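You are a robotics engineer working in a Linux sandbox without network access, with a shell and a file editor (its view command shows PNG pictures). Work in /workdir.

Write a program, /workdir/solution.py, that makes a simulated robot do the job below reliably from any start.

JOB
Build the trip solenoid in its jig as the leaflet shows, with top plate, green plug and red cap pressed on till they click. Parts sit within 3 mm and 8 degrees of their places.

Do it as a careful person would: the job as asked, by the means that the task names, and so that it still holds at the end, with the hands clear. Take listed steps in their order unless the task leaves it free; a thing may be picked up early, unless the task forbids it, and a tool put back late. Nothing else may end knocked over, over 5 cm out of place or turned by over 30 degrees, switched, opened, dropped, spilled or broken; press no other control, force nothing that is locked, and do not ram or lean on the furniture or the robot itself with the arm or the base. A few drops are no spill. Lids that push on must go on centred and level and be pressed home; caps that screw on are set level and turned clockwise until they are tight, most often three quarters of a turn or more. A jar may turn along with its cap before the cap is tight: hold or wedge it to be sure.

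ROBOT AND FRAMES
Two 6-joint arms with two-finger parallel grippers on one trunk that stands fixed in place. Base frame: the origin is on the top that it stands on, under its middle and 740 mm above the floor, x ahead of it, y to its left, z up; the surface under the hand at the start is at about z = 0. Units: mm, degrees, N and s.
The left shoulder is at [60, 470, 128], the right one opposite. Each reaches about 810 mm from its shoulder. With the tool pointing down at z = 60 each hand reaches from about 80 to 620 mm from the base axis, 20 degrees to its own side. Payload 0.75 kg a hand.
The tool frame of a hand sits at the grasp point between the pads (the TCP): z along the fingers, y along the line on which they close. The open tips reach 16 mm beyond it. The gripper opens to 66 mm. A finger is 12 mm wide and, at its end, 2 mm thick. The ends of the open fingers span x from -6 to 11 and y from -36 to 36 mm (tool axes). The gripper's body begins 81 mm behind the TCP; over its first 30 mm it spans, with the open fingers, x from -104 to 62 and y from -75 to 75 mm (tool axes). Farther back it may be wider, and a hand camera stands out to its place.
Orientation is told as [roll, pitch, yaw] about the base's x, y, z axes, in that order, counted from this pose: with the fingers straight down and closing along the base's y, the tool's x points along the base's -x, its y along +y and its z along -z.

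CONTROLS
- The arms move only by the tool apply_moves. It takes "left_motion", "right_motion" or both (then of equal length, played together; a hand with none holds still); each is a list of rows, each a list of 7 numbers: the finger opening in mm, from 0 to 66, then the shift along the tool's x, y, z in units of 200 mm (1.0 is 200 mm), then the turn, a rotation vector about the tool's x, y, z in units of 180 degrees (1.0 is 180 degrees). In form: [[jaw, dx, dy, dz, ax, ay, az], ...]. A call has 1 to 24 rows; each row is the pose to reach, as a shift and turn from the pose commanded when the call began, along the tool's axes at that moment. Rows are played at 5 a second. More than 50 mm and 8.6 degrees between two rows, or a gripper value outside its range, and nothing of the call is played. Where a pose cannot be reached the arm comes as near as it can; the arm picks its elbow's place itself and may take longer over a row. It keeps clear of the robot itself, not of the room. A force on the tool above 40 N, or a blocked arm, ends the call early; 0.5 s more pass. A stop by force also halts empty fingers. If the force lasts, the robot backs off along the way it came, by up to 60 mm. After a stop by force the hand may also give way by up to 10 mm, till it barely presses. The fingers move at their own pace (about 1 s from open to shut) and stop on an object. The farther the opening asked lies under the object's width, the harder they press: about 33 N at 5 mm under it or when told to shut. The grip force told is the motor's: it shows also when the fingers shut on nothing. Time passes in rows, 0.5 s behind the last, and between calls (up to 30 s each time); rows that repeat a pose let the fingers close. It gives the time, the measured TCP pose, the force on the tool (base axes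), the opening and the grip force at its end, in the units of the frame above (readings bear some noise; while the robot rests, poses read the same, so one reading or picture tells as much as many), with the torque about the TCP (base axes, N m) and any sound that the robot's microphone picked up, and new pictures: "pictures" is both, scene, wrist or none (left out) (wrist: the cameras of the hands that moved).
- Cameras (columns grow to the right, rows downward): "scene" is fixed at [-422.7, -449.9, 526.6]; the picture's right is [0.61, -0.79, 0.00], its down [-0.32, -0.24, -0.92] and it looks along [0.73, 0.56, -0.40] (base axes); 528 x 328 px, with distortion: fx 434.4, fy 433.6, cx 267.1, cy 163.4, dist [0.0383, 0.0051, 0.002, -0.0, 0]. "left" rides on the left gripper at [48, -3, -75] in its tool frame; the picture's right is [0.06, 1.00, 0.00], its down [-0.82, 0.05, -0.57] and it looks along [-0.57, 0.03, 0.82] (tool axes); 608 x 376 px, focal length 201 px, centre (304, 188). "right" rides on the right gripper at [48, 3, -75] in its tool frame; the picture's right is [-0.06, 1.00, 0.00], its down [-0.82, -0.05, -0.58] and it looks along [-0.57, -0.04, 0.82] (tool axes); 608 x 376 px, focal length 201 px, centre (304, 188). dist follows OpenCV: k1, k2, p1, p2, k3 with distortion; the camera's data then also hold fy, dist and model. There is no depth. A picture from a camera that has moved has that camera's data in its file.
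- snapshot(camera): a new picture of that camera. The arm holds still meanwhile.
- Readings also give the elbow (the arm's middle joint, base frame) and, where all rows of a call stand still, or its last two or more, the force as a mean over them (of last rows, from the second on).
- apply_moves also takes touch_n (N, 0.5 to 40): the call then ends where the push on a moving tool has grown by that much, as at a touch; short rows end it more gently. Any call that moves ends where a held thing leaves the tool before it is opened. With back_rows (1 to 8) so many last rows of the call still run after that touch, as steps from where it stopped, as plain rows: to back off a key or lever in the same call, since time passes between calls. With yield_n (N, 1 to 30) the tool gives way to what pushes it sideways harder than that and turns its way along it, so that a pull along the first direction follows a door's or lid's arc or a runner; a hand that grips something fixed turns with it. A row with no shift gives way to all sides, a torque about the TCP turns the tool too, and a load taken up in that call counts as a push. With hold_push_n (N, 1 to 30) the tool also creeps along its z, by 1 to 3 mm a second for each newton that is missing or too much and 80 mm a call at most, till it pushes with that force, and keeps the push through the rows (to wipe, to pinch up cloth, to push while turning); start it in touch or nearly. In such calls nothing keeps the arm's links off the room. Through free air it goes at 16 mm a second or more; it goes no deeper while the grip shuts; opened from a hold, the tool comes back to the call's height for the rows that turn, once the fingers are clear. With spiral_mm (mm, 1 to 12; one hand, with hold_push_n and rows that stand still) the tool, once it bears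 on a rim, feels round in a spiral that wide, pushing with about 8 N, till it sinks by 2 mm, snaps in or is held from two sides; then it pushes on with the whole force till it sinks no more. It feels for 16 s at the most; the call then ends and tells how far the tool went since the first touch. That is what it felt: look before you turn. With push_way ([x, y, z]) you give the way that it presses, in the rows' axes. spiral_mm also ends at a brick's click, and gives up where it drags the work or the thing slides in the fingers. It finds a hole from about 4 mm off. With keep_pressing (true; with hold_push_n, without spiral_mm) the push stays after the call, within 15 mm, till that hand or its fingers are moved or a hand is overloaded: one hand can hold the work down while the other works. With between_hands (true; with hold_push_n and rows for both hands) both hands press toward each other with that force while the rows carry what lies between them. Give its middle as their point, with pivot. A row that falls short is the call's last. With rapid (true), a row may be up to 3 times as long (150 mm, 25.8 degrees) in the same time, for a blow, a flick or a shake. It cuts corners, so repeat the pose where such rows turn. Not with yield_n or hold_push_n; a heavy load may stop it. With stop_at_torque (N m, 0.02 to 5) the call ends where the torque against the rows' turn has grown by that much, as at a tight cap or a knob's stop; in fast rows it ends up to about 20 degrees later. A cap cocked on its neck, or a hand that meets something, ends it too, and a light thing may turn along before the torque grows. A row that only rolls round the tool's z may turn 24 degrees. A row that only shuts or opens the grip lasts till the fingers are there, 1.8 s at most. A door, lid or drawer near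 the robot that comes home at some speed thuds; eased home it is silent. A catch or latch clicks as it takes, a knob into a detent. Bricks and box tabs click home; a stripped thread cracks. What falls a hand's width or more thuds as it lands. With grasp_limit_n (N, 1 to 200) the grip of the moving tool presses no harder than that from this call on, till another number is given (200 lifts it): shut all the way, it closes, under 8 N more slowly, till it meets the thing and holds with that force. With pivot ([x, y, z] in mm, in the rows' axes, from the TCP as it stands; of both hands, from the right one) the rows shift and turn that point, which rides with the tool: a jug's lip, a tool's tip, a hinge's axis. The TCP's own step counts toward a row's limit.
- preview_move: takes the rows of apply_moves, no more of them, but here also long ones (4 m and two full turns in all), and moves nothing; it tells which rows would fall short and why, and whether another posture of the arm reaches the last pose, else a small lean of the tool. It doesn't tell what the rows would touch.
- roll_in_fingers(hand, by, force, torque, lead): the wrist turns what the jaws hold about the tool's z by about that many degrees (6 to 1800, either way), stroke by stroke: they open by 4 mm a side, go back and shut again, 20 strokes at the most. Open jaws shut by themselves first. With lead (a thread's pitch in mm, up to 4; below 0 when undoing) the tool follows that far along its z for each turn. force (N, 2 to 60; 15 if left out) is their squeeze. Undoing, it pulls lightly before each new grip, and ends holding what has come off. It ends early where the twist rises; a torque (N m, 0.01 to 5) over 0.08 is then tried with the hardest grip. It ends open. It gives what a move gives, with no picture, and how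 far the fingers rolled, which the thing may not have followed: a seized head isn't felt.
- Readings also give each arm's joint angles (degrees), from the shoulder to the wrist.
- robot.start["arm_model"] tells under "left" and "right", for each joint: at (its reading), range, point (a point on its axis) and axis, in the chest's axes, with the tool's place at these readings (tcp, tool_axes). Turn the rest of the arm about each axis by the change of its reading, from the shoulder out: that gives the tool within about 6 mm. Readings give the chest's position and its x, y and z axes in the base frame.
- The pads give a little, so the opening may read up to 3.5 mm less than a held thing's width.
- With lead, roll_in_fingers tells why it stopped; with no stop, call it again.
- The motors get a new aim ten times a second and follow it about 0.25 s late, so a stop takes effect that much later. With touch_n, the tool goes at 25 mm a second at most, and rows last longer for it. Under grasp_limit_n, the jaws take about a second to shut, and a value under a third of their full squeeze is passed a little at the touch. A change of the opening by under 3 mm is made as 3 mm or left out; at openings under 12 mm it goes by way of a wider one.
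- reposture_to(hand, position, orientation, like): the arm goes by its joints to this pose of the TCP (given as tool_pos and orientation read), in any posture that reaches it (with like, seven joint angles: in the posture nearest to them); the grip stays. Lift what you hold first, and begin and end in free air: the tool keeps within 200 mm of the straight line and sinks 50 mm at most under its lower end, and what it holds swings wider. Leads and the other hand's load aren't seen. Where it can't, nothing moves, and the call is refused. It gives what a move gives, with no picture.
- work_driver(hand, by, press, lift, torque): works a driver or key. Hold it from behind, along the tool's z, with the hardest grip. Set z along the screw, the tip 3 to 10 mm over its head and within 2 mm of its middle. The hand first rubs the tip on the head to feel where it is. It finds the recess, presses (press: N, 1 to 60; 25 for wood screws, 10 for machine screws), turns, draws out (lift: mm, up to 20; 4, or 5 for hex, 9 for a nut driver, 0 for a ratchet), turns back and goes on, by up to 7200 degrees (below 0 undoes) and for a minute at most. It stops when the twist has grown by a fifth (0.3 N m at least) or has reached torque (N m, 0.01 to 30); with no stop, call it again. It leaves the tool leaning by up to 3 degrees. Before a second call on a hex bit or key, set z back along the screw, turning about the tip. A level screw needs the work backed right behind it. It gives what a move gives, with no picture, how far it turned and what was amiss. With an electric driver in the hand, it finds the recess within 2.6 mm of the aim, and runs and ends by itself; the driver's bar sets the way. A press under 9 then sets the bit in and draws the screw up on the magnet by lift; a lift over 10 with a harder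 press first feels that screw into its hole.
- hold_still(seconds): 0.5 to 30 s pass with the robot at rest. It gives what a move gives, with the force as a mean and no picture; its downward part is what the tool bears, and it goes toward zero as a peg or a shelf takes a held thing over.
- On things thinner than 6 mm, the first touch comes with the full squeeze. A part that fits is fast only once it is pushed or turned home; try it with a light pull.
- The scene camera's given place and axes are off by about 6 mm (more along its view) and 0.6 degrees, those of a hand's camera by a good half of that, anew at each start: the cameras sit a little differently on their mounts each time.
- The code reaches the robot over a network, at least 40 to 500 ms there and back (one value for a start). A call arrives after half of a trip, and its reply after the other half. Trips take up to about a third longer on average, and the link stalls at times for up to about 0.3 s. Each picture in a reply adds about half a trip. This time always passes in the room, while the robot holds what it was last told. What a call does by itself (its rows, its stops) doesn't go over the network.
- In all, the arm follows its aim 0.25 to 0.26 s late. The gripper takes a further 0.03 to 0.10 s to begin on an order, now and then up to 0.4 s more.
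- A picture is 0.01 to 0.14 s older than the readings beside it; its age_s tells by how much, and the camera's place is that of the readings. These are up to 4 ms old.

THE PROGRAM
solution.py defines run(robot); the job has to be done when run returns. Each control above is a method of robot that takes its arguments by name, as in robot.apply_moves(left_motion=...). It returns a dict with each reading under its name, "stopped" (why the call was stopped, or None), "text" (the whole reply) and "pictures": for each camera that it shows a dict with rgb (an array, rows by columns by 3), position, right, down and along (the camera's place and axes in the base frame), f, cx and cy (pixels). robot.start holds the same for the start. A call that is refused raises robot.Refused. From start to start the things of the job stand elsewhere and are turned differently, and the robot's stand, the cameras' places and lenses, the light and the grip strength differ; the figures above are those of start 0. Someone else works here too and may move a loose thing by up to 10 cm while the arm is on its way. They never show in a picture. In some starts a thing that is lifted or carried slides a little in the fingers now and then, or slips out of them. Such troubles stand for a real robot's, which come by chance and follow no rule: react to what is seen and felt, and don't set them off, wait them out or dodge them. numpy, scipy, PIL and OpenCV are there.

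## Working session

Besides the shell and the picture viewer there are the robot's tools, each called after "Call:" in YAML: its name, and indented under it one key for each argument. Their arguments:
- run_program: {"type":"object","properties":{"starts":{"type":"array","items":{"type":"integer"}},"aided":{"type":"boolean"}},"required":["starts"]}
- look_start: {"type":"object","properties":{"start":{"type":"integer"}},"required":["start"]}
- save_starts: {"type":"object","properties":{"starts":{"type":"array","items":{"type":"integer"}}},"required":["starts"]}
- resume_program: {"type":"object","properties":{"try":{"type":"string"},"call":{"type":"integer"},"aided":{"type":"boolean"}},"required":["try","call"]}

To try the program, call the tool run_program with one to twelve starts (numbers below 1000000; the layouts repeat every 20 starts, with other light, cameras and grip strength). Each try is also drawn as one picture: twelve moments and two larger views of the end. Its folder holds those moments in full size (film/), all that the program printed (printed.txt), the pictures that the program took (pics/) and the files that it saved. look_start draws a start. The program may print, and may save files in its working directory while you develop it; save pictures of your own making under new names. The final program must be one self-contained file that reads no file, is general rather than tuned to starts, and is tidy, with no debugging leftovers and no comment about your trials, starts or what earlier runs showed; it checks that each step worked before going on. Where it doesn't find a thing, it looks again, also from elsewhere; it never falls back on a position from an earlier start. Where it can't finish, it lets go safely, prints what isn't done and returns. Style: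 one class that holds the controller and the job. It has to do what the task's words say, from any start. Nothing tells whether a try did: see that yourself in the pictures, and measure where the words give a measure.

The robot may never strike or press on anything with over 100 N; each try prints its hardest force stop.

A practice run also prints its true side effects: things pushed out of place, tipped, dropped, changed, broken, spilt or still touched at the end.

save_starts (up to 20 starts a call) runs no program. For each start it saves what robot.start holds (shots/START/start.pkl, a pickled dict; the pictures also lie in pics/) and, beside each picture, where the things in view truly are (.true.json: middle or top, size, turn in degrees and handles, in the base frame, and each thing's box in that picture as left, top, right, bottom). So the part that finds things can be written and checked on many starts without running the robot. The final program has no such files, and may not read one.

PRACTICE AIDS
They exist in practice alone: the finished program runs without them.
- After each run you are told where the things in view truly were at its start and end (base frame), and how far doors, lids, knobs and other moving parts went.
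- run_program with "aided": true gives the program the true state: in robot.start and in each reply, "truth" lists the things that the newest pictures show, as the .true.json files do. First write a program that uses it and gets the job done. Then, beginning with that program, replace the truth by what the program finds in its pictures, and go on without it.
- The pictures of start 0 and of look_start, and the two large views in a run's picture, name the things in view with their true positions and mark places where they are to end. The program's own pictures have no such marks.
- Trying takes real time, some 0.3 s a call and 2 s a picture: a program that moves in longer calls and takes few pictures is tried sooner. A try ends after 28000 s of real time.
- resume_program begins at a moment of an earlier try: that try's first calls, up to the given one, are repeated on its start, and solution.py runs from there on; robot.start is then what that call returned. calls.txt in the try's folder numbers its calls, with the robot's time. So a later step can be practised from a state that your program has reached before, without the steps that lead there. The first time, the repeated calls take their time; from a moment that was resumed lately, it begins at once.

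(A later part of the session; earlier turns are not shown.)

```bash
cd /workdir; cat src/c_arms.py src/d_vision.py
```

```text
class Unfinished(Exception):
    """A step that cannot be done."""


class Setback(Exception):
    """A try that went wrong and may be made again."""


class SolenoidBuilder:
    """Arm control, vision, planning and the assembly steps."""

    def __init__(self, robot):
        self.robot = robot
        self.arms = [self.make_arm(name) for name in ("left", "right")]
        self.jig = self.leaflet = None
        self.loose, self.lost, self.seated = {}, {}, {}
        self.sightings = []
        self.clicked = False

    # ------------------------------------------------------------------------- kinematics

    def make_arm(self, name):
        start = self.robot.start
        model = start["arm_model"][name]
        shoulder, elbow, wrist = np.array(model["point"])[[1, 3, 5]]
        arm = Record(name=name, side=np.sign(shoulder[1]), jaw=OPEN, held=None, parked=False,
                     shoulder=shoulder + start["chest position"], offsets=np.zeros(6), friction=FRICTION,
                     links=(norm(elbow - shoulder), norm(wrist - elbow), norm(model["tcp"] - wrist)))
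        self.read(arm, start)
        self.resync(arm)
        picture = start["pictures"][name]
        axes = np.array([picture[key] for key in ("right", "down", "along")]).T
        camera = pose(picture["position"], Rotation.from_matrix(axes).as_rotvec(degrees=True))
        arm.mount = inv(self.forward(arm, arm.q)) @ camera
        return arm

    @staticmethod
    def forward(arm, q):
        upper, fore, hand = arm.links
        return (pose(arm.shoulder, q[0] * Z) @ pose(turn=q[1] * Y) @ pose(upper * Z, q[2] * Y)
                @ pose(fore * Z, q[3] * Z) @ pose(turn=q[4] * Y) @ pose(hand * Z, q[5] * Z))

    @staticmethod
    def inverse(arm, tool):
        """Waist, shoulder, elbow, forearm roll, wrist and spin angles for a tool pose."""
        upper, fore, hand = arm.links
        wrist = carry(tool, -hand * Z) - arm.shoulder
        bend = np.arccos(np.clip((wrist @ wrist - upper ** 2 - fore ** 2) / (2 * upper * fore), -1, 1))
        lean = (np.arctan2(norm(wrist[:2]), wrist[2])
                - np.arctan2(fore * np.sin(bend), upper + fore * np.cos(bend)))
        q = np.degrees([np.arctan2(wrist[1], wrist[0]), lean, bend])
        rest = (pose(turn=q[0] * Z) @ pose(turn=(q[1] + q[2]) * Y))[:3, :3].T @ tool[:3, :3]
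        return np.r_[q, np.degrees([np.arctan2(rest[1, 2], rest[0, 2]), np.arccos(min(1, rest[2, 2])),
                                    np.arctan2(rest[2, 1], -rest[2, 0])])]

    def tool(self, arm, q=None):
        """Where the tool truly is when the joints read q."""
        return self.forward(arm, (arm.q if q is None else q) + arm.offsets)

    def joints(self, arm, tool):
        """The joint readings that put the tool there, or None out of reach."""
        q = self.inverse(arm, tool) - arm.offsets
        return q if ((q > JOINT_RANGE[0]) & (q < JOINT_RANGE[1])).all() else None

    def jacobian(self, arm, point):
        now = self.tool(arm)
        return np.array([gap(now, self.tool(arm, arm.q + step), point) for step in 0.1 * np.eye(6)]).T / 0.1

    # ------------------------------------------------------------------------ arm control

    def read(self, arm, reply):
        turn = Rotation.from_euler("xyz", reply[arm.name + "_orientation"], degrees=True)
        tool = pose(reply[arm.name + "_tool_pos"], turn.as_rotvec(degrees=True)) @ hand_pose(ORIGIN)
        arm.q = self.inverse(arm, tool)
        arm.width = reply[arm.name + "_width"]
        arm.force = np.array(reply[arm.name + "_wrist_force"])

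    @staticmethod
    def resync(arm):
        """Starts the book-keeping of the commanded pose afresh from the readings."""
        arm.aim, arm.sag = arm.q.copy(), np.zeros(6)
        arm.doubt = np.array([np.diag([1.0, (0.25 * width) ** 2]) for width in FRICTION])

    def play(self, arm, aims, picture=False, **options):
        """Commands these joint angles, one a row, and returns the last reply."""
        rows, before = [], arm.aim
        for aim in aims:
            step = gap(self.forward(arm, before), self.forward(arm, aim))
            count = int(max(norm(step[:3]) / 45, norm(step[3:]) / 8)) + 1
            rows += list(np.linspace(before, aim, count + 1)[1:])
            before = aim
        while rows:
            batch, rows = rows[:24], rows[24:]
            back = inv(self.forward(arm, arm.aim))
            steps = [back @ self.forward(arm, aim) for aim in batch]
            motion = [np.r_[arm.jaw, step[:3, 3] / 200, turn_of(step) / 180].tolist() for step in steps]
            reply = self.robot.apply_moves(**{arm.name + "_motion": motion}, **options,
                                           pictures="wrist" if picture and not rows else "none")
            arm.aim = batch[-1]
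            self.read(arm, reply)
            self.clicked |= "snap" in reply["text"] or "click" in reply["text"]
            if reply["stopped"]:
                self.resync(arm)
                raise Setback(f"the {arm.name} arm was stopped: {reply['stopped']}")
        return reply

    def drive(self, arm, path, picture=False, free=True):
        """Leads the joint readings along a path.

        A joint moves only once its command is ahead of it by its sag and its friction. That lead
        is added for each joint that is to move, and learnt anew from every move through free air.
        """
        start, before, heading, aims = arm.q, arm.q, np.zeros(6), []
        for q in path:
            heading = np.where(abs(q - before) > 0.015, np.sign(q - before), heading)
            aims.append(q + arm.sag + heading * arm.friction)
            before = q
        # The robot skips a very small step. A step inside the shoulder's friction makes it count.
        last, rest = aims[-1], aims[-1].copy()
        rest[1] = before[1] + arm.sag[1] - 0.4 * arm.friction[1] * (heading[1] or np.sign(arm.aim - arm.q - arm.sag)[1])
        if not heading[1]:
            for aim in aims:
                aim[1] = arm.aim[1]
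        reply = self.play(arm, aims + [last] * int(abs(heading[1])) + [rest] * (3 if picture else 2), picture)
        if free:
            self.learn(arm, last - arm.q, heading, abs(arm.q - start)[1:5].max())
        return self.shot(arm, reply) if picture else None

    @staticmethod
    def learn(arm, lead, heading, travelled):
        """A Kalman step on each joint's sag and friction, from the lead that it came to rest with."""
        arm.doubt = arm.doubt + np.multiply.outer((SCATTER * (0.15 + 0.15 * travelled)) ** 2, np.diag([1, 0.05]))
        rule = np.c_[np.maximum(abs(heading), FRICTION < 2 * SCATTER), heading]
        spread = np.einsum("jab,jb->ja", arm.doubt, rule)
        gain = spread / ((spread * rule).sum(1) + SCATTER ** 2)[:, None]
        surprise = lead - arm.sag - heading * arm.friction
        arm.sag = arm.sag + gain[:, 0] * surprise
        arm.friction = np.clip(arm.friction + gain[:, 1] * surprise, 0.4 * FRICTION, 2 * FRICTION)
        arm.doubt = arm.doubt - gain[:, :, None] * spread[:, None]

    def straight(self, arm, start, goal, stride=30.0):
        """Joint readings along a straight line of the tool, easing in at its end; None if it has gaps."""
        end = self.joints(arm, goal)
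        if end is None:
            return None
        first = self.tool(arm, start)[:3, 3]
        count = int(max(norm(goal[:3, 3] - first) / stride, abs(end - start).max() / 7)) + 1
        path = []
        for share in np.r_[np.arange(0.7, count - 0.5), count - 0.15] / count:
            tool = self.tool(arm, start + share * (end - start))
            tool[:3, 3] = first + share * (goal[:3, 3] - first)
            q = self.joints(arm, tool)
            path.append(start + share * (end - start) if q is None else q)
        return path + [end]

    def slide(self, arm, goal, stride=8.0, picture=False, free=True):
        path = self.straight(arm, arm.q, goal, stride)
        if path is None:
            raise Setback(f"the {arm.name} arm cannot reach a pose")
        return self.drive(arm, path, picture, free)

    def grip(self, arm, jaw, picture=False):
        arm.jaw = float(jaw)
        reply = self.play(arm, [arm.aim] * 4, picture)
        return self.shot(arm, reply) if picture else None

    # ------------------------------------------------------------------------------ vision

    def shot(self, arm, reply):
        picture = reply["pictures"][arm.name]
        return Record(arm=arm, q=arm.q, width=arm.width, rgb=picture["rgb"], focal=picture["f"],
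                      centre=np.array([picture["cx"], picture["cy"]]) - 0.5, labels=None, edges=None)

    @staticmethod
    def tones(shot, blur=0.6):
        return cv2.GaussianBlur(np.sqrt(shot.rgb.astype("f4") / 255), (0, 0), blur)

    def labels(self, shot):
        """Each pixel's colour class, judged against the mat's own tint."""
        if shot.labels is None:
            tones = self.tones(shot, 0.8) + 0.01
            some = tones[::4, ::4].reshape(-1, 3)
            mat = some[(some[:, 2] > 1.1 * some[:, 0]) & (some[:, 2] > 0.55)]
            if len(mat) > 100:
                tones *= MAT_TONE / np.median(mat, 0)
            red, green, blue = np.log(tones).transpose(2, 0, 1)
            u, v = red - green + 0.06, green - blue + 0.05
            hue, vivid = np.degrees(np.arctan2(v, u)), np.hypot(u, v) > 0.24
            shot.labels = np.select(
                [tones.max(2) < 0.42, vivid & (abs(hue) < 20), vivid & (hue >= 20) & (hue < 55),
                 vivid & (hue >= 55) & (hue < 110), vivid & (hue >= 110), tones.max(2) < 0.55,
                 u + v > -0.02], [DARK, RED, ORANGE, YELLOW, GREEN, DARK, PALE], MAT).astype("u1")
            view = self.view(shot)
            shot.labels[self.cover(view, view.fingers)] = HIDDEN
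            shot.labels[[0, -1]] = shot.labels[:, [0, -1]] = HIDDEN
        return shot.labels

    def edge_maps(self, shot):
        """How clear an edge lies at each pixel, for eight directions of its normal."""
        if shot.edges is None:
            tones, maps = self.tones(shot, 0.8), []
            dx, dy = cv2.Sobel(tones, -1, 1, 0), cv2.Sobel(tones, -1, 0, 1)
            xx, xy, yy = (cv2.transform(a * b, np.ones((1, 3))) for a, b in ((dx, dx), (dx, dy), (dy, dy)))
            for c, s in circle(16)[:8, :2].tolist():
                maps.append(np.sqrt(abs(c * c * xx + 2 * c * s * xy + s * s * yy)))
            shot.edges = np.array([cv2.GaussianBlur(np.clip(maps[k] - maps[k - 4], 0, 0.4), (0, 0), 1.0) * 600
                                   for k in range(8)]).astype("u1")
        return shot.edges

    def view(self, shot, blockers=(), tool=None):
        """A shot with its camera's pose and with what may stand in the way."""
        tool = self.tool(shot.arm, shot.q) if tool is None else tool
        return Record(shot=shot, camera=tool @ shot.arm.mount, blockers=solids(blockers),
                      fingers=placed(solids(fingers(shot.width)), tool))

    def cover(self, view, shape, margin=1):
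        """The pixels that a shape covers."""
        mask = np.zeros(view.shot.rgb.shape[:2], "u1")
        for item in shape:
            pixels = self.project(view, item.corners)
            if abs(pixels).max() < 30000:
                cv2.fillConvexPoly(mask, cv2.convexHull(pixels.round().astype("i4")), 1)
        return cv2.dilate(mask, np.ones((margin, margin))) > 0

    def labels_at(self, view, pixels):
        labels, (columns, rows) = self.labels(view.shot), np.moveaxis(pixels.round(), -1, 0)
        return labels[rows.clip(0, len(labels) - 1).astype(int), columns.clip(0, labels.shape[1] - 1).astype(int)]

    @staticmethod
    def project(view, points):
        local = carry(inv(view.camera), points)
        return local[..., :2] / np.maximum(local[..., 2:], 1e-3) * view.shot.focal + view.shot.centre

    @staticmethod
    def rays(view, pixels):
        flat = (np.asarray(pixels, float) - view.shot.centre) / view.shot.focal
        return np.c_[flat, np.ones(len(flat))] @ view.camera[:3, :3].T

    @staticmethod
    def framed(view, pixels, margin=3):
        return ((pixels > margin) & (pixels < np.array(view.shot.rgb.shape[1::-1]) - 1 - margin)).all(-1)

    def outline(self, view, shape, every=1):
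        """The visible edge points of a shape, with their pixels and their normals in the picture."""
        eye = view.camera[:3, 3]
        points, tangents = (array[::every] for array in edges_of(shape, eye))
        pixels = self.project(view, points)
        along = self.project(view, points + 0.1 * tangents) - pixels
        seen = self.framed(view, pixels) & (norm(along, axis=1) > 0.01)
        seen[seen] = first_hit(shape, eye, points[seen] - eye, 0.25)[0] > 1
        seen[seen] = first_hit(view.blockers + view.fingers, eye, points[seen] - eye, 0.1)[0] > 1
        along = along[seen] / norm(along[seen], axis=1)[:, None]
        return points[seen], pixels[seen], along[:, ::-1] * (1, -1)

    def search(self, views, shape, guesses, shifts):
        """The guess and shift whose edges match best, as (score, pose)."""
        best = (0.0, guesses[0])
        every = max(1, sum(len(item.points) for item in shape) // 350)
        for guess in guesses:
            total, count = np.zeros(len(shifts)), 8
            for view in views:
                points, _, normals = self.outline(view, placed(shape, guess), every)
                pixels = self.project(view, points + shifts[:, None]).round().astype(int)
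                inside = self.framed(view, pixels, 0)
                bins = np.round(np.arctan2(normals[:, 1], normals[:, 0]) * 8 / np.pi).astype(int) % 8
                total += (self.edge_maps(view.shot)[bins, pixels[..., 1] * inside, pixels[..., 0] * inside]
                          * inside).sum(1)
                count += len(points)
            if total.max() / count > best[0]:
                best = (total.max() / count, pose(shifts[total.argmax()]) @ guess)
        return best

    @staticmethod
    def nearest_edges(tones, pixels, normals, reach):
        """Along each normal: how far off the likeliest edge lies, and its contrast."""
        steps = np.arange(-reach - 1.5, reach + 1.6, 0.5)
        profile = 0
        for aside in (-1, 0, 1):
            at = (pixels + aside * normals[:, ::-1] * (1, -1))[:, None] + steps[:, None] * normals[:, None]
            profile += cv2.remap(tones, at.astype("f4"), None, cv2.INTER_CUBIC, borderMode=cv2.BORDER_REPLICATE) / 3
        contrast = norm(profile[:, 2:] - profile[:, :-2], axis=2)
        before, middle, after, steps = contrast[:, :-2], contrast[:, 1:-1], contrast[:, 2:], steps[2:-2]
        merit = (middle > before) * (middle >= after) * np.sqrt(middle) * np.exp(-1.4 * (steps / reach) ** 2)
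        peak = np.arange(len(pixels)), merit.argmax(1)
        bend = np.minimum(before[peak] - 2 * middle[peak] + after[peak], -1e-6)
        return (steps[peak[1]] + np.clip(0.25 * (before[peak] - after[peak]) / bend, -0.5, 0.5),
                middle[peak] * (merit[peak] > 0))

    def fit(self, views, shape, guess, spread, pivot, prior=None, reaches=(4, 3, 2, 2, 1.5, 1.5)):
        """Fits a shape's pose to the edges in the views.

        Spread is how far the twist about the pivot may stray from the prior. The result holds the
        pose, the weight of the evidence on that twist, and the share of edge points confirmed.
        """
        prior = guess if prior is None else prior
        stiffness = np.diag(np.asarray(spread, float) ** -2)
        point, tones = carry(inv(prior), pivot), [self.tones(view.shot) for view in views]
        result = Record(pose=guess, weight=np.zeros((6, 6)), support=0.0, count=0)
        for turn, reach in enumerate(reaches):
            if turn % 3 == 0:
                body = placed(shape, result.pose)
                outlines = [self.outline(view, body) for view in views]
                outlines = [(carry(inv(result.pose), points), normals) for points, _, normals in outlines]
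            centre, rows = carry(result.pose, point), []
            for view, image, (points, normals) in zip(views, tones, outlines):
                if len(points):
                    points = carry(result.pose, points)
                    pixels = self.project(view, points)
                    slope = np.array([((self.project(view, points + 0.01 * axis) - pixels) * normals).sum(1)
                                      for axis in (X, Y, Z)]).T / 0.01
                    rows.append(np.column_stack([slope, np.radians(np.cross(points - centre, slope)),
                                                 *self.nearest_edges(image, pixels, normals, reach)]))
            if not rows:
                break
            rows = np.vstack(rows)
            slopes, offsets, trust = rows[:, :6], rows[:, 6], np.clip((rows[:, 7] - 0.012) / 0.05, 0, 1)
            twist, strayed = np.zeros(6), gap(prior, result.pose, point)
            for _ in range(4):
                weights = trust / (1 + ((offsets - slopes @ twist) / (0.3 * reach)) ** 2)
                result.weight = slopes.T @ (slopes * weights[:, None])
                twist = np.linalg.solve(result.weight + stiffness,
                                        slopes.T @ (weights * offsets) - stiffness @ strayed)
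            result.pose = nudged(result.pose, twist, centre)
            result.support = np.mean((abs(offsets - slopes @ twist) < 0.7) & (trust > 0.1))
            result.count = len(rows)
        return result

    def likeness(self, view, shape, slack):
        """Matches a shape's colours, and the mat round it, up to slack mm from where it is put.

        Gives the score from 0 to 1, the best level shift, and the pixels that show the shape.
        """
        corners, eye = corners_of(shape), view.camera[:3, 3]
        outermost = self.project(view, corners)
        if not self.framed(view, outermost.mean(0), -30) or np.ptp(outermost) > 2000:
            return 0.0, ORIGIN, 0.0
        margin = 2 + 0.15 * np.ptp(outermost, axis=0).min()
        low, high = outermost.min(0) - margin, outermost.max(0) + margin
        pixels = low + (high - low) * (grid(1, 1, 0, 1 / 14)[:, :2] + 1) / 2
        rays = self.rays(view, pixels)
        depth, colour = first_hit(shape, eye, rays)
        clear = first_hit(view.blockers, eye, rays)[0] >= depth
        inside = colour != MAT
        groups = (colour[:, None] == np.unique(colour[inside])).astype("f4")
        shares = groups.sum(0) ** 0.6 / (groups.sum(0) ** 0.6).sum()
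        shifts, middle = grid(1, 1, 0, 1 / 6) * slack, corners.mean(0)
        moves = self.project(view, middle + shifts) - self.project(view, middle)
        seen = self.labels_at(view, pixels + moves[:, None])
        agree, shown = RESEMBLANCE[colour, seen] * clear, (seen != HIDDEN) * clear
        scores = (np.exp(np.log(0.05 + 0.95 * (agree @ groups + 1) / (shown @ groups + 2)) @ shares)
                  * np.minimum(1, (shown & inside).sum(1) / (0.6 * inside.sum() + 1))
                  * ((agree * ~inside).sum(1) + 1) / ((shown * ~inside).sum(1) + 2))
        best = (scores - 0.002 * norm(shifts, axis=1) / (slack + 1)).argmax()
        return scores[best], shifts[best], (shown[best] & inside).mean() * np.prod(high - low)

    def blobs(self, view, colours, height, join=1):
        """Patches of these colours as (place at that height, area in square mm, area in pixels)."""
        mask = np.isin(self.labels(view.shot), colours) & ~self.cover(view, view.blockers, 5)
        mask = cv2.morphologyEx(mask.astype("u1"), cv2.MORPH_CLOSE, np.ones((join, join)))
        mask = cv2.morphologyEx(mask, cv2.MORPH_OPEN, np.ones((3, 3)))
        _, _, stats, middles = cv2.connectedComponentsWithStats(mask)
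        eye, rays, pixels = view.camera[:3, 3], self.rays(view, middles[1:]), stats[1:, cv2.CC_STAT_AREA]
        depths = (height - eye[2]) / np.minimum(rays[:, 2], -1e-6)
        areas = pixels * (depths / view.shot.focal) ** 2 / norm(rays, axis=1)
        good = ((pixels >= 10) & (rays[:, 2] < -0.4 * norm(rays, axis=1))
                & (first_hit(view.blockers, eye, rays)[0] > depths))
        return list(zip((eye + depths[:, None] * rays)[good], areas[good], pixels[good]))

    # ------------------------------------------------------------------------- calibration

    def calibrate_mount(self, arm, shots):
        """Finds the camera's true place on the hand from the fingers' edges."""
        shape = [item for item in fingers(shots[0].width) if item.planes is None]
        views = [Record(shot=shot, camera=arm.mount, blockers=[], fingers=[]) for shot in shots]
        _, guess = self.search(views, shape, [np.eye(4)], grid(10, 9, 10, 1.25))
        found = self.fit(views, shape, guess, (4, 4, 4, 0.3, 0.3, 0.3), arm.mount[:3, 3], np.eye(4))
        arm.mount = inv(found.pose) @ arm.mount

    def assembly(self, mount=JIG):
        """The jig, or the yoke alone, with the parts that sit in it, in the jig's frame."""
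        return sum((placed(PARTS[name].shape, seat) for name, seat in self.seated.items()), mount)

    def sight_jig(self, shot, blockers=(), guess=None, slack=1.0):
        """The jig's pose as this shot's arm has to take it here; None if it is not seen well.

        Each sighting is kept for the calibration of the joints.
        """
        view, shape = self.view(shot, blockers), self.assembly()
        prior = guess = self.jig if guess is None else guess
        middle, turns = carry(guess, 30 * Z), [ORIGIN]
        depth = swing(Z, view.camera[:3, 3] - middle)
        shifts = carry(depth, grid(5, 5, 3, 1) * (1, 1, 2 * slack)) * norm(view.camera[:3, 3] - middle) / 140
        if slack > 1:
            guess = pose(self.likeness(view, placed(shape, guess), 6 * slack)[1]) @ guess
            turns = grid(1, 1, 1, 1)[::2] * 0.7 * slack
        _, guess = self.search([view], shape, [nudged(guess, np.r_[ORIGIN, turn], middle) for turn in turns], shifts)
        found = self.fit([view], shape, guess, slack * np.array([5, 5, 5, 1.2, 1.2, 1.2]), middle, prior,
                         (4, 3, 3, 2, 2, 1.5, 1.5))
        if found.support < 0.5 or found.count < 300:
            return None
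        noise = inv(found.weight / 10 + 1e-4 * np.eye(6)) + np.diag([1.2, 1.2, 1.2, 0.4, 0.4, 0.4]) ** 2
        tool = self.tool(shot.arm, shot.q)
        self.sightings.append((shot.arm, shot.q, inv(tool) @ found.pose, inv(np.linalg.cholesky(noise))))
        return found.pose

    def calibrate_joints(self):
        """Solves for the joint offsets of both arms and the jig's place from all sightings."""
        def misfit(values):
            self.arms[0].offsets, self.arms[1].offsets = values[:6], values[6:12]
            self.jig = pose((*values[12:], 0))
            return np.concatenate([values[:12] / 2.5] + [
                weight @ gap(self.jig, self.tool(arm, q) @ seen, 30 * Z) for arm, q, seen, weight in self.sightings])

        start = np.r_[self.arms[0].offsets, self.arms[1].offsets, self.jig[:2, 3]]
        return misfit(least_squares(misfit, start, loss="soft_l1", f_scale=2, max_nfev=12).x)
```

```bash
cd /workdir; cat src/e_find.py src/f_motion.py
```

```text
    # ---------------------------------------------------------------------- finding things

    def find_jig(self, arm, shots):
        """Finds the jig by its orange plate and calibrates this arm on it."""
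        tries = [(pixels, place, shot) for shot in shots
                 for place, area, pixels in self.blobs(self.view(shot), [ORANGE], 8, 31) if area > 2000]
        guesses = []
        for _, place, shot in tries:
            guess = pose(place * (1, 1, 0))
            score, shift, shown = self.likeness(self.view(shot), placed(JIG, guess), 48)
            guesses.append((score, pose(shift) @ guess, shot))
        for _, guess, first in sorted(guesses, key=lambda item: -item[0])[:4]:
            if self.sight_jig(first, guess=guess, slack=5) is not None:
                break
        else:
            return False
        self.jig = guess if self.jig is None else self.jig
        self.calibrate_joints()
        for shot in sorted(shots, key=lambda other: abs(other.q - first.q).sum())[1:]:
            if self.likeness(self.view(shot), placed(JIG, self.jig), 18)[0] > 0.5:
                if self.sight_jig(shot, slack=2) is not None:
                    self.calibrate_joints()
        return True

    def find_leaflet(self, shots):
        """Finds the leaflet's foot as the oblong where the mat is never seen."""
        cells = grid(300, 600, 0, 4) + 500 * X
        seen = np.array([self.labels_at(view, self.project(view, cells)) for view in map(self.view, shots)])
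        free = np.where((seen == MAT).any(0), 1, np.where((seen == PALE).any(0), -1, 0))
        free = free.reshape(151, 301).astype("f4")
        best = (0.0, None)
        for yaw in range(-36, 37, 2):
            x, y, _ = carry(pose(turn=-yaw * Z), grid(200, 260, 0, 4)).T
            inner = (x > 0) & (x < 70) & (abs(y) < 210)
            outer = (x > -24) & (x < 70) & (abs(y) < 250) & ~inner
            kernel = outer / outer.sum() - inner / inner.sum()
            scores = cv2.filter2D(free, -1, kernel.reshape(101, 131), borderType=cv2.BORDER_CONSTANT)
            if scores.max() > best[0]:
                best = (scores.max(), pose(cells[scores.argmax()], yaw * Z))
        self.leaflet = best[1] if best[0] > 1 else None
        return best[0]

    def fixtures(self):
        shape = POLE + sum((drum(125, (0, 110), DARK, x=arm.shoulder[0], y=arm.shoulder[1]) for arm in self.arms), [])
        if self.jig is not None:
            shape = shape + placed(solids(self.assembly()), self.jig)
        return shape if self.leaflet is None else shape + placed(LEAFLET, self.leaflet)

    def scenery(self, but=None):
        """All that is known to stand on the table."""
        return sum((placed(solids(PARTS[name].shape), where) for name, where in self.loose.items() if name != but),
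                   self.fixtures())

    @staticmethod
    def resting(part, down, step=15):
        """The poses at the origin in which a part rests with this direction of its own down."""
        turn = swing(down, -Z)
        turn[2, 3] = -carry(turn, corners_of(part.shape))[:, 2].min()
        span = 360 if abs(down[2]) < 1 else 360 / part.turns if part.turns else 1
        return [pose(turn=yaw * Z) @ turn for yaw in np.arange(0, span, step)]

    def guesses(self, part, view, place, rests):
        """The ways in which a part may rest so as to show its patch at this place, the likeliest first."""
        eye, found = view.camera[:3, 3], []
        for start in (start for down in rests for start in self.resting(part, down)):
            mark = carry(start, part.key[1])
            guess = pose(eye + (place - eye) * (mark[2] - eye[2]) / (place[2] - eye[2]) - mark) @ start
            score, shift, _ = self.likeness(view, placed(solids(part.shape), guess), 0.4 * np.sqrt(part.key[2][1]))
            found.append((score, pose(shift) @ guess))
        return sorted(found, key=lambda item: -item[0])

    def patches(self, part, view):
        """The places of the patches that have the colour and size of this part's."""
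        colours, key, (least, most) = part.key
        return [place for place, area, _ in self.blobs(view, colours, min(key[2], 20), 3)
                if least < area < most and distance(view.blockers, place[None]) > 3]

    def candidates(self, part, shots, rests, blockers=()):
        """Where the part may lie, as (score, pose), the likeliest first."""
        blockers = [*self.scenery(but=part.name), *blockers]
        views = [self.view(shot, blockers) for shot in shots]
        seeds = [(place, view) for view in views for place in self.patches(part, view)]
        found, tried = [], []
        for place, view in sorted(seeds, key=lambda seed: norm(seed[0] - seed[1].camera[:3, 3])):
            if sum(norm(place - other) < 20 for other in tried) < 2:
                tried.append(place)
                score, guess = self.guesses(part, view, place, rests)[0]
                shape = placed(solids(part.shape), guess)
                feet = np.array([(*item.corners.mean(0)[:2], 4) for item in shape])
                if score > 0.35 and distance(blockers, feet) > 4:
                    scores, _, shown = zip(*(self.likeness(other, shape, 12) for other in views))
                    found.append((np.dot(scores, shown) / (sum(shown) + 30), guess))
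        return sorted(found, key=lambda item: -item[0])

    def track(self, part, shot, guess, slack):
        """Fits a loose part near where it is thought to be, with a score from its colours and edges."""
        view = self.view(shot, self.scenery(but=part.name))
        score, shift, _ = self.likeness(view, placed(solids(part.shape), guess), slack)
        guess = pose(shift * (slack > 2)) @ guess
        middle = carry(guess, corners_of(part.shape).mean(0))
        plain = part.turns == 0 and abs(guess[2, 2]) > 0.99
        turns = [0] if plain else np.linspace(-1.2, 1.2, 9) * slack
        _, start = self.search([view], part.shape, [nudged(guess, np.r_[ORIGIN, turn * Z], middle) for turn in turns],
                               grid(1, 1, 0, 1 / 6) * min(slack, 3))
        found = self.fit([view], part.shape, start, (4, 4, 1.2, 0.15, 0.15, 0.01 if plain else 4), middle)
        found.score = self.likeness(view, placed(solids(part.shape), found.pose), 0.5)[0] * found.support
        return found

    def examine(self, part, where):
        """Tells from a close look across its corner how a part lies near this pose; None if it does not."""
        middle = carry(where, corners_of(part.shape).mean(0))
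        level = where[:2, abs(where[2, :3]).argmin()]
        yaws = np.degrees(np.arctan2(level[1], level[0])) + np.arange(45, 360, 90)
        shot = self.peer(middle, yaws, -20, 55)
        view = self.view(shot, self.scenery(but=part.name))
        places = [place for place in self.patches(part, view) if norm((place - middle)[:2]) < 45]
        fits = [self.track(part, shot, guess, 7) for place in places
                for _, guess in self.guesses(part, view, place, part.rests)[:12]]
        best = max(fits, key=lambda found: found.score, default=None)
        return best.pose if best and best.score > 0.3 else None

    def find_in_jig(self, part, shot):
        """The part's pose in the jig's frame if it stands in its seat or on its way there, else None."""
        jig = self.sight_seat(shot, placed(part.shape, self.jig @ part.seat), self.jig)
        if jig is None:
            return None
        view = self.view(shot, placed(self.assembly(), jig))
        guesses = [jig @ pose((height - part.seat[2, 3]) * Z) @ part.seat for height in (part.seat[2, 3], *part.gates)]
        best = max((self.fit([view], part.shape, guess, (0.5, 0.5, 0.2, 0.7, 0.7, 1.5), guess[:3, 3], None, (2, 2, 1.5, 1.5))
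                    for guess in guesses), key=lambda found: found.support)
        return inv(jig) @ best.pose if best.support > 0.35 else None

    def lookouts(self, near):
        """Sets of pictures: round a point, then of the whole table."""
        if near is not None:
            yield [self.peer(near * (1, 1, 0), yaws, 0, 190) for yaws in ((-70, -40, -130), (70, 40, 130))]
        for height in (220, 290):
            yield [shot for arm in self.arms for shot in self.sweep(arm, height)]

    def seek(self, part):
        """Finds a part whose place, or the way it lies, is not sure."""
        last = self.lost.get(part.name)
        if last is not None and norm(last[:2, 3] - self.jig[:2, 3]) < 45:
            if self.inspect(part, self.peer((self.jig @ part.seat)[:3, 3], (0, -30, 30), 0, 90)):
                return
        found = None if last is None or last[2, 3] > 30 else self.examine(part, last)
        lookouts = self.lookouts(None if last is None else last[:3, 3])
        while found is None:
            shots = next(lookouts, None)
            if shots is None:
                raise Unfinished(f"the {part.name} is not found")
            looks = (self.examine(part, guess) for _, guess in self.candidates(part, shots, part.rests)[:3])
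            found = next((look for look in looks if look is not None), None)
        self.loose[part.name] = found

    def notice(self, shot, place, blockers=()):
        """Makes sure that no other part has been put near a place where the hand is to go down."""
        for name, where in self.loose.items():
            for score, found in self.candidates(PARTS[name], [shot], [-where[2, :3].round()], blockers)[:1]:
                if score > 0.6 and norm(found[:2, 3] - place[:2]) < 80 and norm(found[:2, 3] - where[:2, 3]) > 30:
                    self.loose[name] = found
                    raise Setback(f"the {name} has been moved")

    # ------------------------------------------------------------- moving among the things

    def relief(self, but=None, extra=()):
        """Height maps of all that stands on the table, widened by a small, a middling and a large margin."""
        heights = np.zeros(MAP_SIZE, "f4")
        for item in solids([*self.scenery(but), *extra]):
            cells = self.cells(item.corners)
            box = tuple(slice(low, high + 1) for low, high in zip(cells.min(1), cells.max(1)))
            x, y = (axis - origin for axis, origin in zip(np.ogrid[box], MAP_ORIGIN))
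            a, b, c, d = item.planes.T[..., None, None] + 1e-9
            levels, upper = -(a * x + b * y + d) / c, c.ravel() > 0
            top = levels[upper].min(0)
            heights[box] = np.maximum(heights[box], top * (top > levels[~upper].max(0)))
        return Record(**{name: cv2.dilate(heights, np.ones((2 * margin + 1,) * 2))
                         for name, margin in (("tight", 2), ("fair", 7), ("wide", 15))})

    @staticmethod
    def cells(points):
        return np.clip(points[..., :2].round() + MAP_ORIGIN, 0, MAP_SIZE - 1).astype(int).T

    def headroom(self, heights, points):
        return (points[:, 2] - heights[tuple(self.cells(points))]).min()

    def raised(self, arm, tool, rise):
        """The tool higher up, and drawn toward the middle of the arm's reach as far as needed."""
        inward = (arm.shoulder - tool[:3, 3]) * (1, 1, 0)
        inward *= np.sign(norm(inward) - 350) / norm(inward)
        choices = (pose(max(rise, 0) * Z + pull * inward) @ tool for pull in range(0, 160, 10))
        return next((choice for choice in choices if self.joints(arm, choice) is not None), tool)

    def travel(self, arm, goal, picture=False):
        """Takes the tool up, across and down to a pose, with the other arm out of the way."""
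        self.make_room(arm)
        arm.parked = False
        return self.drive(arm, self.route(arm, goal), picture)

    def make_room(self, arm):
        for other in self.arms:
            if other is not arm and not other.parked:
                self.park(other)

    def park(self, arm):
        self.drive(arm, self.route(arm, hand_pose((230, 400 * arm.side, 230))))
        arm.parked = True

    def route(self, arm, goal):
        heights = self.relief().wide
        points = np.vstack([HAND_POINTS, finger_points(max(arm.jaw, arm.width))])
        if arm.held:
            points = np.vstack([points, carry(arm.held.pose, corners_of(arm.held.part.shape))])
        if self.joints(arm, goal) is None:
            raise Setback(f"the {arm.name} arm cannot reach a pose")
        hub = hand_pose((230, 250 * arm.side, 150))
        for hubs, lowest in itertools.product(([], [hub]), (62, 92, 128, 170, 220)):
            stops = [self.raised(arm, tool, lowest - carry(tool, points)[:, 2].min())
                     for tool in (self.tool(arm), *hubs, goal)]
            legs, q = [], arm.q
            for stop in stops + [goal]:
                leg = self.straight(arm, q, stop) or [q]
                legs.append(leg if abs(leg[-1] - q).max() > 0.01 else [])
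                q = leg[-1]
            if all(self.headroom(heights, carry(self.tool(arm, q), points)) > 12 for leg in legs[1:-1] for q in leg):
                return sum(legs, []) or [q]
        raise Setback(f"the {arm.name} arm finds no clear way")

    def steer(self, arm, goal, point, level=False):
        """Joint readings that bring a point on the tool to its place in a goal pose close by.

        This is left to the wrist, whose joints run the most freely, and the height to the shoulder.
        """
        used, weights = [3, 4, 5] if level else [1, 3, 4, 5], np.array([1, 1, not level, 0.05, 0.05, 0.7])
        q = arm.q.copy()
        q[used] += np.linalg.lstsq(self.jacobian(arm, point)[:, used] * weights[:, None],
                                   gap(self.tool(arm), goal, point) * weights, rcond=0.02)[0]
        return q

    def settle(self, arm, goal, point, tolerance):
        """Brings a point that rides with the tool to its place in the goal pose."""
        for turn in range(5):
            error = gap(self.tool(arm), goal, point)
            if turn < 2 and (norm(error[:2]) > 4 or abs(error[2]) > 5 or norm(error[3:5]) > 1.4):
                self.slide(arm, goal)
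            elif norm(error[:2]) > tolerance or abs(error[2]) > 1.5 or abs(error[5]) > 0.6:
                self.drive(arm, [self.steer(arm, goal, point, level=abs(error[2]) < 1.5)])
            else:
                break

    def lean(self, arm, rest, point, force):
        """Pushes down this hard at a point that rides with the tool and is blocked at these joint readings."""
        lead = np.degrees(self.jacobian(arm, point)[2]) / 1000 * -force / STIFFNESS
        aim = rest + arm.sag + lead + np.clip(lead, -arm.friction, arm.friction)
        self.play(arm, [*np.linspace(arm.aim, aim, 4)[1:], aim, aim])

    def relax(self, arm):
        """Takes all push off the tool, without moving it."""
        self.play(arm, np.linspace(arm.aim, arm.q + arm.sag, 5)[1:])

    def look(self, arm):
        return self.shot(arm, self.robot.snapshot(camera=arm.name))
```

```bash
cd /workdir; cat src/g_plan.py src/i_job.py; cat dev/tail.py; cat dev/build.sh
```

```text
    # ---------------------------------------------------------------------------- planning

    def strain(self, arm, tool, rise=0.0):
        """How awkward a tool pose is for the arm, also this much higher up; inf out of reach."""
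        cost = 0.0
        for height in {0.0, rise}:
            q = self.joints(arm, pose(height * Z) @ tool)
            if q is None:
                return np.inf
            slack = np.minimum(q - JOINT_RANGE[0], JOINT_RANGE[1] - q) / (20, 15, 16, 30, 25, 25)
            cost = max(cost, 4 * (np.maximum(1 - slack, 0) ** 2).sum() + (q[5] / 200) ** 2 + (q[3] / 120) ** 2)
        return cost

    def crowding(self, relief, tool, jaw, target):
        """How cramped a tool pose is, and how badly its camera sees the target; inf where it collides."""
        tips, hand = carry(tool, finger_points(jaw)), carry(tool, HAND_POINTS)
        if self.headroom(relief.tight, tips) < 0 or self.headroom(relief.fair, hand) < 7:
            return np.inf
        sight = np.linspace(target, carry(tool, (48, 0, -75)), 30)
        near = (tips[:, 2] < relief.fair[tuple(self.cells(tips))]).sum()
        return (np.sqrt(near) / 2 + 0.5 * (self.headroom(relief.wide, tips) < 0)
                + 1.0 * (self.headroom(relief.wide, hand) < 7) + 1.5 * (self.headroom(relief.tight, sight) < 0))

    def options(self, part, where, relief, grips, play, rise):
        """For each arm and grip that can hold the part at this pose: the cost, and the pose to go by."""
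        found = {}
        for turn in np.arange(0, 360, 360 / (part.turns or 24)):
            twin = where @ pose(turn=turn * Z)
            for index, grip in enumerate(grips):
                tool = twin @ grip.tool
                if tool[2, 2] < -0.58 and abs(tool[2, 1]) < 0.12:
                    crowding = self.crowding(relief, tool, grip.width + play, carry(twin, 6 * Z)) + 1 + tool[2, 2]
                    for number, arm in enumerate(self.arms * (crowding < np.inf).item()):
                        cost = crowding + self.strain(arm, tool, rise)
                        if cost < found.get((number, index), (np.inf,))[0]:
                            found[number, index] = (cost, twin)
        return found

    def free_spots(self, relief):
        """Places on the bare mat where a part can be set down on its way."""
        room = cv2.distanceTransform((relief.tight <= 0).astype("u1"), cv2.DIST_L2, 3)
        spots = []
        for anchor in ((190, 0), (290, 0), (240, 100), (240, -100), (290, 240), (290, -240)):
            places = grid(90, 90, 0, 10) + (*anchor, 0)
            free = room[tuple(self.cells(places))]
            best = (np.minimum(free, 70) - 0.3 * norm(places[:, :2] - anchor, axis=1)).argmax()
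            if free[best] > 40:
                spots.append(places[best])
        return spots

    def relief_ahead(self, part):
        """The relief as it will be when this part's turn has come."""
        earlier = itertools.takewhile(lambda other: other is not part, PARTS.values())
        return self.relief(part.name, sum((placed(other.shape, self.jig @ other.seat) for other in earlier), []))

    def plan(self, part, early=False):
        """The next move for a loose part: into its seat, or to where the next move is easier."""
        relief, grips = self.relief_ahead(part), part.seating + part.moving
        taking = self.options(part, self.loose[part.name], self.relief(part.name) if early else relief, grips, 14, 40)
        seating = self.options(part, self.jig @ part.seat, relief, part.seating, 8, part.hover + 4 - part.seat[2, 3])
        ends = [(key, cost, twin, True) for key, (cost, twin) in seating.items()]

        def cheapest(options, ends):
            return min(((options[key][0] + cost, key, twin, seats) for key, cost, twin, seats in ends if key in options),
                       key=lambda choice: choice[0], default=(np.inf,))

        if early or cheapest(taking, ends)[0] > 5:
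            rests = [-Z] if angle(self.loose[part.name][:3, 2], Z) < 30 else [-Z, X]
            stages = [self.options(part, pose(spot) @ rest, relief, grips, 14, 40) for spot in self.free_spots(relief)
                      for down in rests for rest in self.resting(part, down, 30)]
            aside = {}
            for stage in stages * 3:
                further = cheapest(stage, ends + list(aside.values()))[0] + 5
                for key, (cost, twin) in stage.items():
                    if cost + further < aside.get(key, (key, np.inf))[1]:
                        aside[key] = (key, cost + further, twin, False)
            ends = ends * (not early) + list(aside.values())
        cost, *choice = cheapest(taking, ends)
        if not choice:
            raise Setback(f"no way is found to take the {part.name} where it lies")
        key, goal, seats = choice
        return Record(arm=self.arms[key[0]], grip=grips[key[1]], start=taking[key][1], goal=goal, seats=seats, cost=cost)

    def peer(self, target, yaws, pitch, standoff):
        """Takes a picture of a point, from one of these sides if that is handy."""
        relief, choices = self.relief(), []
        sides = [(0, yaw) for yaw in yaws] + [(6, yaw) for yaw in range(0, 360, 30)]
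        for (extra, yaw), tilt, back in itertools.product(sides, (0, 12, 25), (0, 40, 90)):
            tool = hand_pose(target, yaw, pitch + tilt) @ pose((0.55 * (standoff + back), 0, -standoff - back))
            extra += tilt / 8 + back / 25 + self.crowding(relief, pose(-15 * Z) @ tool, OPEN, target + 9 * Z)
            choices += [(extra + self.strain(arm, tool, 20) + arm.parked, arm, tool) for arm in self.arms if not arm.held]
        cost, arm, tool = min(choices, key=lambda choice: choice[0])
        if cost == np.inf:
            raise Setback("no place is found to look from")
        arm.jaw = OPEN
        return self.travel(arm, tool, picture=True)

    # ----------------------------------------------------------------------------- the job

    def sweep(self, arm, height):
        """Pictures of this arm's half of the table."""
        self.make_room(arm)
        self.park(arm)
        arm.jaw = OPEN
        shots = [self.slide(arm, hand_pose((230, arm.side * y, height), arm.side * yaw, pitch), 35, picture=True)
                 for y, pitch, yaw in ((360, 25, 0), (360, 0, 0), (360, -25, 0), (130, -25, 0), (130, 0, 0),
                                       (130, 25, 0), (130, 0, -60), (200, -20, -90))]
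        arm.parked = False
        return shots

    def survey(self):
        for arm in self.arms:
            self.slide(arm, hand_pose((230, self.tool(arm)[1, 3], 240)), 35)
            self.park(arm)
        shots = []
        for arm in self.arms:
            own = self.sweep(arm, 220)
            self.calibrate_mount(arm, own[:3])
            if not self.find_jig(arm, own) and not self.find_jig(arm, self.sweep(arm, 290)):
                raise Unfinished("the jig is not found")
            shots += own
        self.find_leaflet(shots)
        for name in ("coil", "plate", "plug", "cap", "core", "plunger", "spring"):
            for _, where in self.candidates(PARTS[name], shots, PARTS[name].rests[:1])[:1]:
                self.loose[name] = where

    def recover(self, part):
        """After a setback: puts back what is still held, lifts the hand, and doubts the part's place."""
        for arm in (arm for arm in self.arms if not arm.parked):
            self.relax(arm)
            self.grip(arm, arm.jaw)
            if arm.held and not self.holds(arm):
                self.disown(arm)
            self.slide(arm, self.raised(arm, self.tool(arm), 30), 5, free=False)
            if arm.held:
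                self.set_down(arm, arm.held.origin)
        if part.name in self.loose:
            self.lost[part.name] = self.loose.pop(part.name)

    def attempt(self, part):
        """One move of a part toward its seat."""
        if part.name in self.loose and self.loose[part.name][2, 2] < 0.9:
            self.lost[part.name] = self.loose.pop(part.name)
        if part.name not in self.loose:
            self.seek(part)
        if part.name not in self.seated:
            move = self.plan(part)
            self.pick(part, move)
            (self.insert if move.seats else self.set_down)(move.arm, move.goal)

    def install(self, part):
        troubled = False
        for _ in range(14):
            try:
                if troubled:
                    self.recover(part)
                troubled = False
                self.attempt(part)
            except Setback as trouble:
                print(f"{part.name}: {trouble}; trying again")
                troubled = True
            if part.name in self.seated:
                return
        raise Unfinished(f"the {part.name} could not be put in")

    def build(self):
        try:
            if self.jig is None:
                self.survey()
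            for part in PARTS.values():
                if part.name not in self.seated:
                    self.install(part)
        except (Unfinished, Setback) as trouble:
            print(f"Not done: {trouble}")
        for arm in self.arms:
            if not arm.parked:
                self.park(arm)

import pickle, time, os, sys, functools, traceback
np.set_printoptions(precision=2, suppress=True, linewidth=200)
class Rec:
    def __init__(s, robot):
        s.r = robot; s.start = robot.start; s.Refused = robot.Refused; s.n = 0; s.last = robot.start; s.truth = {}; s.text = []
    def __getattr__(s, name):
        def call(**kw):
            res = getattr(s.r, name)(**kw); s.n += 1
            if 't' in res: s.last = res
            for t in res.get('truth', []): s.truth[t['name'].split()[-1]] = (s.n, t)
            odd = [l for l in res['text'].split('\n') if not l.startswith(('t:', 'left_', 'right_', 'chest', 'left joints', 'right joints'))]
            if odd and name != 'snapshot': say('   TEXT', ' / '.join(odd)[:400])
            return res
        return call
J = None; DEPTH = [0]; LOG = []; OV = []
def say(*a):
    line = f"[{J.robot.n if J else 0}] " + ' ' * DEPTH[0] + ' '.join(str(x) for x in a); LOG.append(line)
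    with open('trace.txt', 'a') as f: f.write(line + '\n')
def wrap(name, after=None, before=None):
    f = getattr(SolenoidBuilder, name)
    @functools.wraps(f)
    def g(self, *a, **k):
        ctx = before(self, *a, **k) if before else None
        DEPTH[0] += 1
        try: r = f(self, *a, **k)
        except Setback as e: DEPTH[0] -= 1; say(name, 'SETBACK', e); raise
        DEPTH[0] -= 1
        if after: after(self, r, ctx, *a, **k)
        return r
    setattr(SolenoidBuilder, name, g)
def overlay(j, view, shape, label, size=300):
    P, uv, n = j.outline(view, shape)
    if not len(uv): return
    off, g = j.nearest_edges(j.tones(view.shot), uv, n, 1.5)
    u, v = (uv.max(0) + uv.min(0)) / 2; half = (uv.max(0) - uv.min(0)).max() * .62 + 8; sc = size / 2 / half
    M = np.array([[-sc, 0, (u + half) * sc], [0, -sc, (v + half) * sc]], float)
    im = cv2.warpAffine((255 * (view.shot.rgb / 255.) ** .75).astype('uint8'), M, (size, size), flags=cv2.INTER_CUBIC)
    for p, o, gg in zip(uv, off, g):
        a = M @ [*p, 1]; cv2.circle(im, (int(a[0] * 16), int(a[1] * 16)), 10, (0, 255, 0) if abs(o) < .7 and gg > .017 else (255, 0, 255), -1, cv2.LINE_AA, 4)
    for c, w in (((0, 0, 0), 3), ((255, 255, 0), 1)): cv2.putText(im, label, (3, 13), 0, .45, c, w, cv2.LINE_AA)
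    os.makedirs('ov', exist_ok=True); OV.append(0); cv2.imwrite(f'ov/{j.robot.n:04d}_{len(OV):03d}_{label.split()[1]}.jpg', im[..., ::-1])
FITS = []
def nameof(shape): return next((p.name for p in PARTS.values() if p.shape is shape), 'jig')
def a_fit(j, r, c, views, shape, guess, *a, **k):
    j.lastfit = r
    if j.jig is None or not solids(shape): return
    caller = sys._getframe(2).f_code.co_name
    if caller != 'sight_seat' and sys._getframe(4).f_code.co_name not in ('examine', '<listcomp>'): overlay(j, views[-1], placed(shape, r.pose), f"{j.robot.n} {nameof(shape)} {caller} {r.support:.2f}")
    FITS.append(dict(n=j.robot.n, caller=caller, name=nameof(shape), pose=r.pose, guess=guess, support=r.support, tool=j.tool(views[-1].shot.arm, views[-1].shot.q), q=views[-1].shot.q, width=views[-1].shot.width, arm=views[-1].shot.arm.name, mount=views[-1].shot.arm.mount))
def truth(j, name):
    n, t = j.robot.truth.get(name, (0, None))
    return f"truth@{n} {t['centre']} z{t['foot_top_z']} tilt{t['tilt']} yaw{t['yaw']}" if t else ''
def heldtxt(T): return f"{T[:3,3]} axis {np.degrees(T[:2,2])}"
def snapshot_state(j, tag):
    state = {k: v for k, v in j.__dict__.items() if k not in ('robot',)}
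    pickle.dump(state, open(f'state_{j.robot.n}.pkl', 'wb')); say('STATE', tag, j.robot.n, 't', j.robot.last['t'])
wrap('fit', a_fit)
DATA = []
def keep(j, kind, shot, **k):
    a = shot.arm
    DATA.append(dict(kind=kind, n=shot.n, k=shot.k, arm=a.name, q=shot.q, width=shot.width, focal=shot.focal, centre=shot.centre, mount=a.mount, offsets=a.offsets, links=a.links, shoulder=a.shoulder,
                     jig=j.jig, leaflet=j.leaflet, loose=dict(j.loose), seated=dict(j.seated), truth={n: t for n, (m, t) in j.robot.truth.items() if m == shot.n}, **k))
SHOTS = []
def a_shot(j, r, c, *a, **k): r.n = j.robot.n; r.k = len(SHOTS); SHOTS.append(0)
wrap('shot', a_shot)
def a_track(j, r, c, part, shot, guess, slack):
    if slack != 7:
        keep(j, 'track', shot, name=part.name, guess=guess, slack=slack, pose=r.pose, score=r.score)
        say('track', part.name, f"{r.pose[:3,3]} moved {gap(guess, r.pose)[[0,1,2,5]]} score {r.score:.2f} sup {r.support:.2f}/{r.count}", truth(j, part.name))
    else: EX.append((r.score, r.pose, shot))
EX = []
def a_examine(j, r, c, part, where):
    if EX:
        EX.sort(key=lambda e: -e[0]); keep(j, 'examine', EX[0][2], name=part.name, guess=where, pose=r)
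        overlay(j, j.view(EX[0][2]), placed(part.shape, EX[0][1]), f"{j.robot.n} {part.name} examine {EX[0][0]:.2f}")
    say('EXAMINE', part.name, where[:3, 3], '->', None if r is None else f"{r[:3,3]} up {r[:3,2]}", [(round(float(s), 2), round(angle(p[:3, 2], EX[0][1][:3, 2]))) for s, p, _ in EX[:7]], truth(j, part.name)); EX.clear()
wrap('track', a_track); wrap('examine', a_examine)
def a_hold(j, r, c, arm, shot):
    keep(j, 'hold', shot, name=arm.held.part.name, guess=c, pose=arm.held.pose, taken=arm.held.taken)
    say('hold', f"w{arm.width}", heldtxt(arm.held.pose), 'd', gap(c, arm.held.pose)[[0, 1, 2, 4, 5]], f"sup {j.lastfit.support:.2f}/{j.lastfit.count}", truth(j, arm.held.part.name))
wrap('check_hold', a_hold, lambda j, arm, shot: arm.held.pose)
wrap('sight_jig', lambda j, r, c, shot, *a, **k: j.jig is not None and setattr(j, 'sj', (r, f"sup {j.lastfit.support:.2f}/{j.lastfit.count}")))
wrap('sight_seat', lambda j, r, c, shot, *a, **k: say('jig', None if r is None else f"{gap(j.jig, r, 50 * Z)} yoke {gap(j.sj[0], r)[[0, 1, 5]]} {j.lastfit.support:.2f}", j.sj[1]))
def a_injig(j, r, c, part, shot):
    keep(j, 'injig', shot, name=part.name, pose=r)
    say('INJIG', part.name, None if r is None else gap(part.seat, r), [round(float(f["support"]), 2) for f in FITS[-1 - len(part.gates):]], truth(j, part.name))
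wrap('find_in_jig', a_injig)
wrap('candidates', lambda j, r, c, part, shots, rests, *a: (len(shots) > 1 or (r and norm(r[0][1][:2, 3] - j.loose.get(part.name, r[0][1])[:2, 3]) > 30)) and say('cand', part.name, [(round(float(s), 2), p[:3, 3].round().tolist()) for s, p in r[:4]]))
wrap('settle', lambda j, r, c, arm, goal, point, tol: j.robot.n > c[1] and say('settle', c[0][:3], '->', gap(j.tool(arm), goal, point), j.robot.n - c[1], 'calls'), lambda j, arm, goal, point, tol: (gap(j.tool(arm), goal, point), j.robot.n))
wrap('descend', lambda j, r, c, arm, goal: say('descend', f"{c:.1f} to {goal[2,3]:.1f} short {r:.1f} xy", gap(goal, j.tool(arm) @ arm.held.pose)[[0, 1, 3, 4, 5]], 'F', arm.force), lambda j, arm, goal: j.foot(arm)[2])
wrap('feel', lambda j, r, c, arm, seat, gate: say('FEEL', arm.held.part.name, gap(c, arm.held.pose)[:3]), lambda j, arm, *a: arm.held.pose)
wrap('thread', lambda j, r, c, arm, seat, gate: say('THREAD', arm.held.part.name, f"{gate:.0f} at {j.height(arm, seat):.1f} calls", j.robot.n - c), lambda j, arm, *a: j.robot.n)
wrap('feed', lambda j, r, c, arm, seat, goal: j.robot.n > c and say('feed', f"{goal:.0f} at {j.height(arm, seat):.1f} calls", j.robot.n - c, gap(j.above(seat, goal), j.tool(arm) @ arm.held.pose)[[0, 1, 3, 4, 5]], 'F', arm.force), lambda j, arm, *a: j.robot.n)
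wrap('lean', lambda j, r, c, arm, rest, point, force: say('lean', force, 'moved', gap(c, j.tool(arm), point)[:3], 'F', arm.force, 'w', arm.width), lambda j, arm, *a: j.tool(arm))
wrap('travel', lambda j, r, c, arm, goal, *a, **k: say('travel', arm.name, goal[:3, 3], 'err', gap(j.tool(arm), goal)[:3]))
wrap('plan', lambda j, r, c, part, *a, **k: say('PLAN', part.name, r.arm.name, 'seats' if r.seats else r.goal[:3, 3], f"cost {r.cost:.1f} tilt {angle((r.start @ r.grip.tool)[:3,2], -Z):.0f}"))
wrap('let_go', lambda j, r, c, arm, *a, **k: say('let_go', c, truth(j, c)), lambda j, arm, *a, **k: arm.held.part.name)
wrap('install', None, lambda j, part: snapshot_state(j, part.name))
wrap('attempt'); wrap('recover')
MOVES = []
wrap('play', lambda j, r, c, arm, aims, *a, **k: MOVES.append((j.robot.n, arm.name, c[0], c[1], np.array(aims), arm.q, arm.force, arm.sag, arm.friction, [f.name for f in traceback.extract_stack()[-12:] if f.name not in ('g', '<lambda>', '<genexpr>')])), lambda j, arm, *a, **k: (arm.q, arm.aim))
def run(robot):
    global J
    J = j = SolenoidBuilder(Rec(robot)); t0 = time.process_time()
    if RESUME:
        j.__dict__.update(pickle.load(open(f'/workdir/runs/{RESUME[0]}/state_{RESUME[1]}.pkl', 'rb'))); j.robot.n = RESUME[1]
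    try: body(j)
    except Exception: say(traceback.format_exc()); print(traceback.format_exc()[-600:])
    pickle.dump((DATA, MOVES), open('data.pkl', 'wb'))
    print('calls', j.robot.n, 't', j.robot.last['t'], 'cpu', round(time.process_time() - t0), 'seated', list(j.seated))
#!/bin/bash
# usage: build.sh BODY [RUN CALL]
cd /workdir
if [ -n "$2" ]; then R="('$2', $3)"; else R=None; fi
(cat src/*.py dev/tail.py; echo "RESUME = $R"; cat dev/$1.py) > solution.py
python -m py_compile solution.py
```

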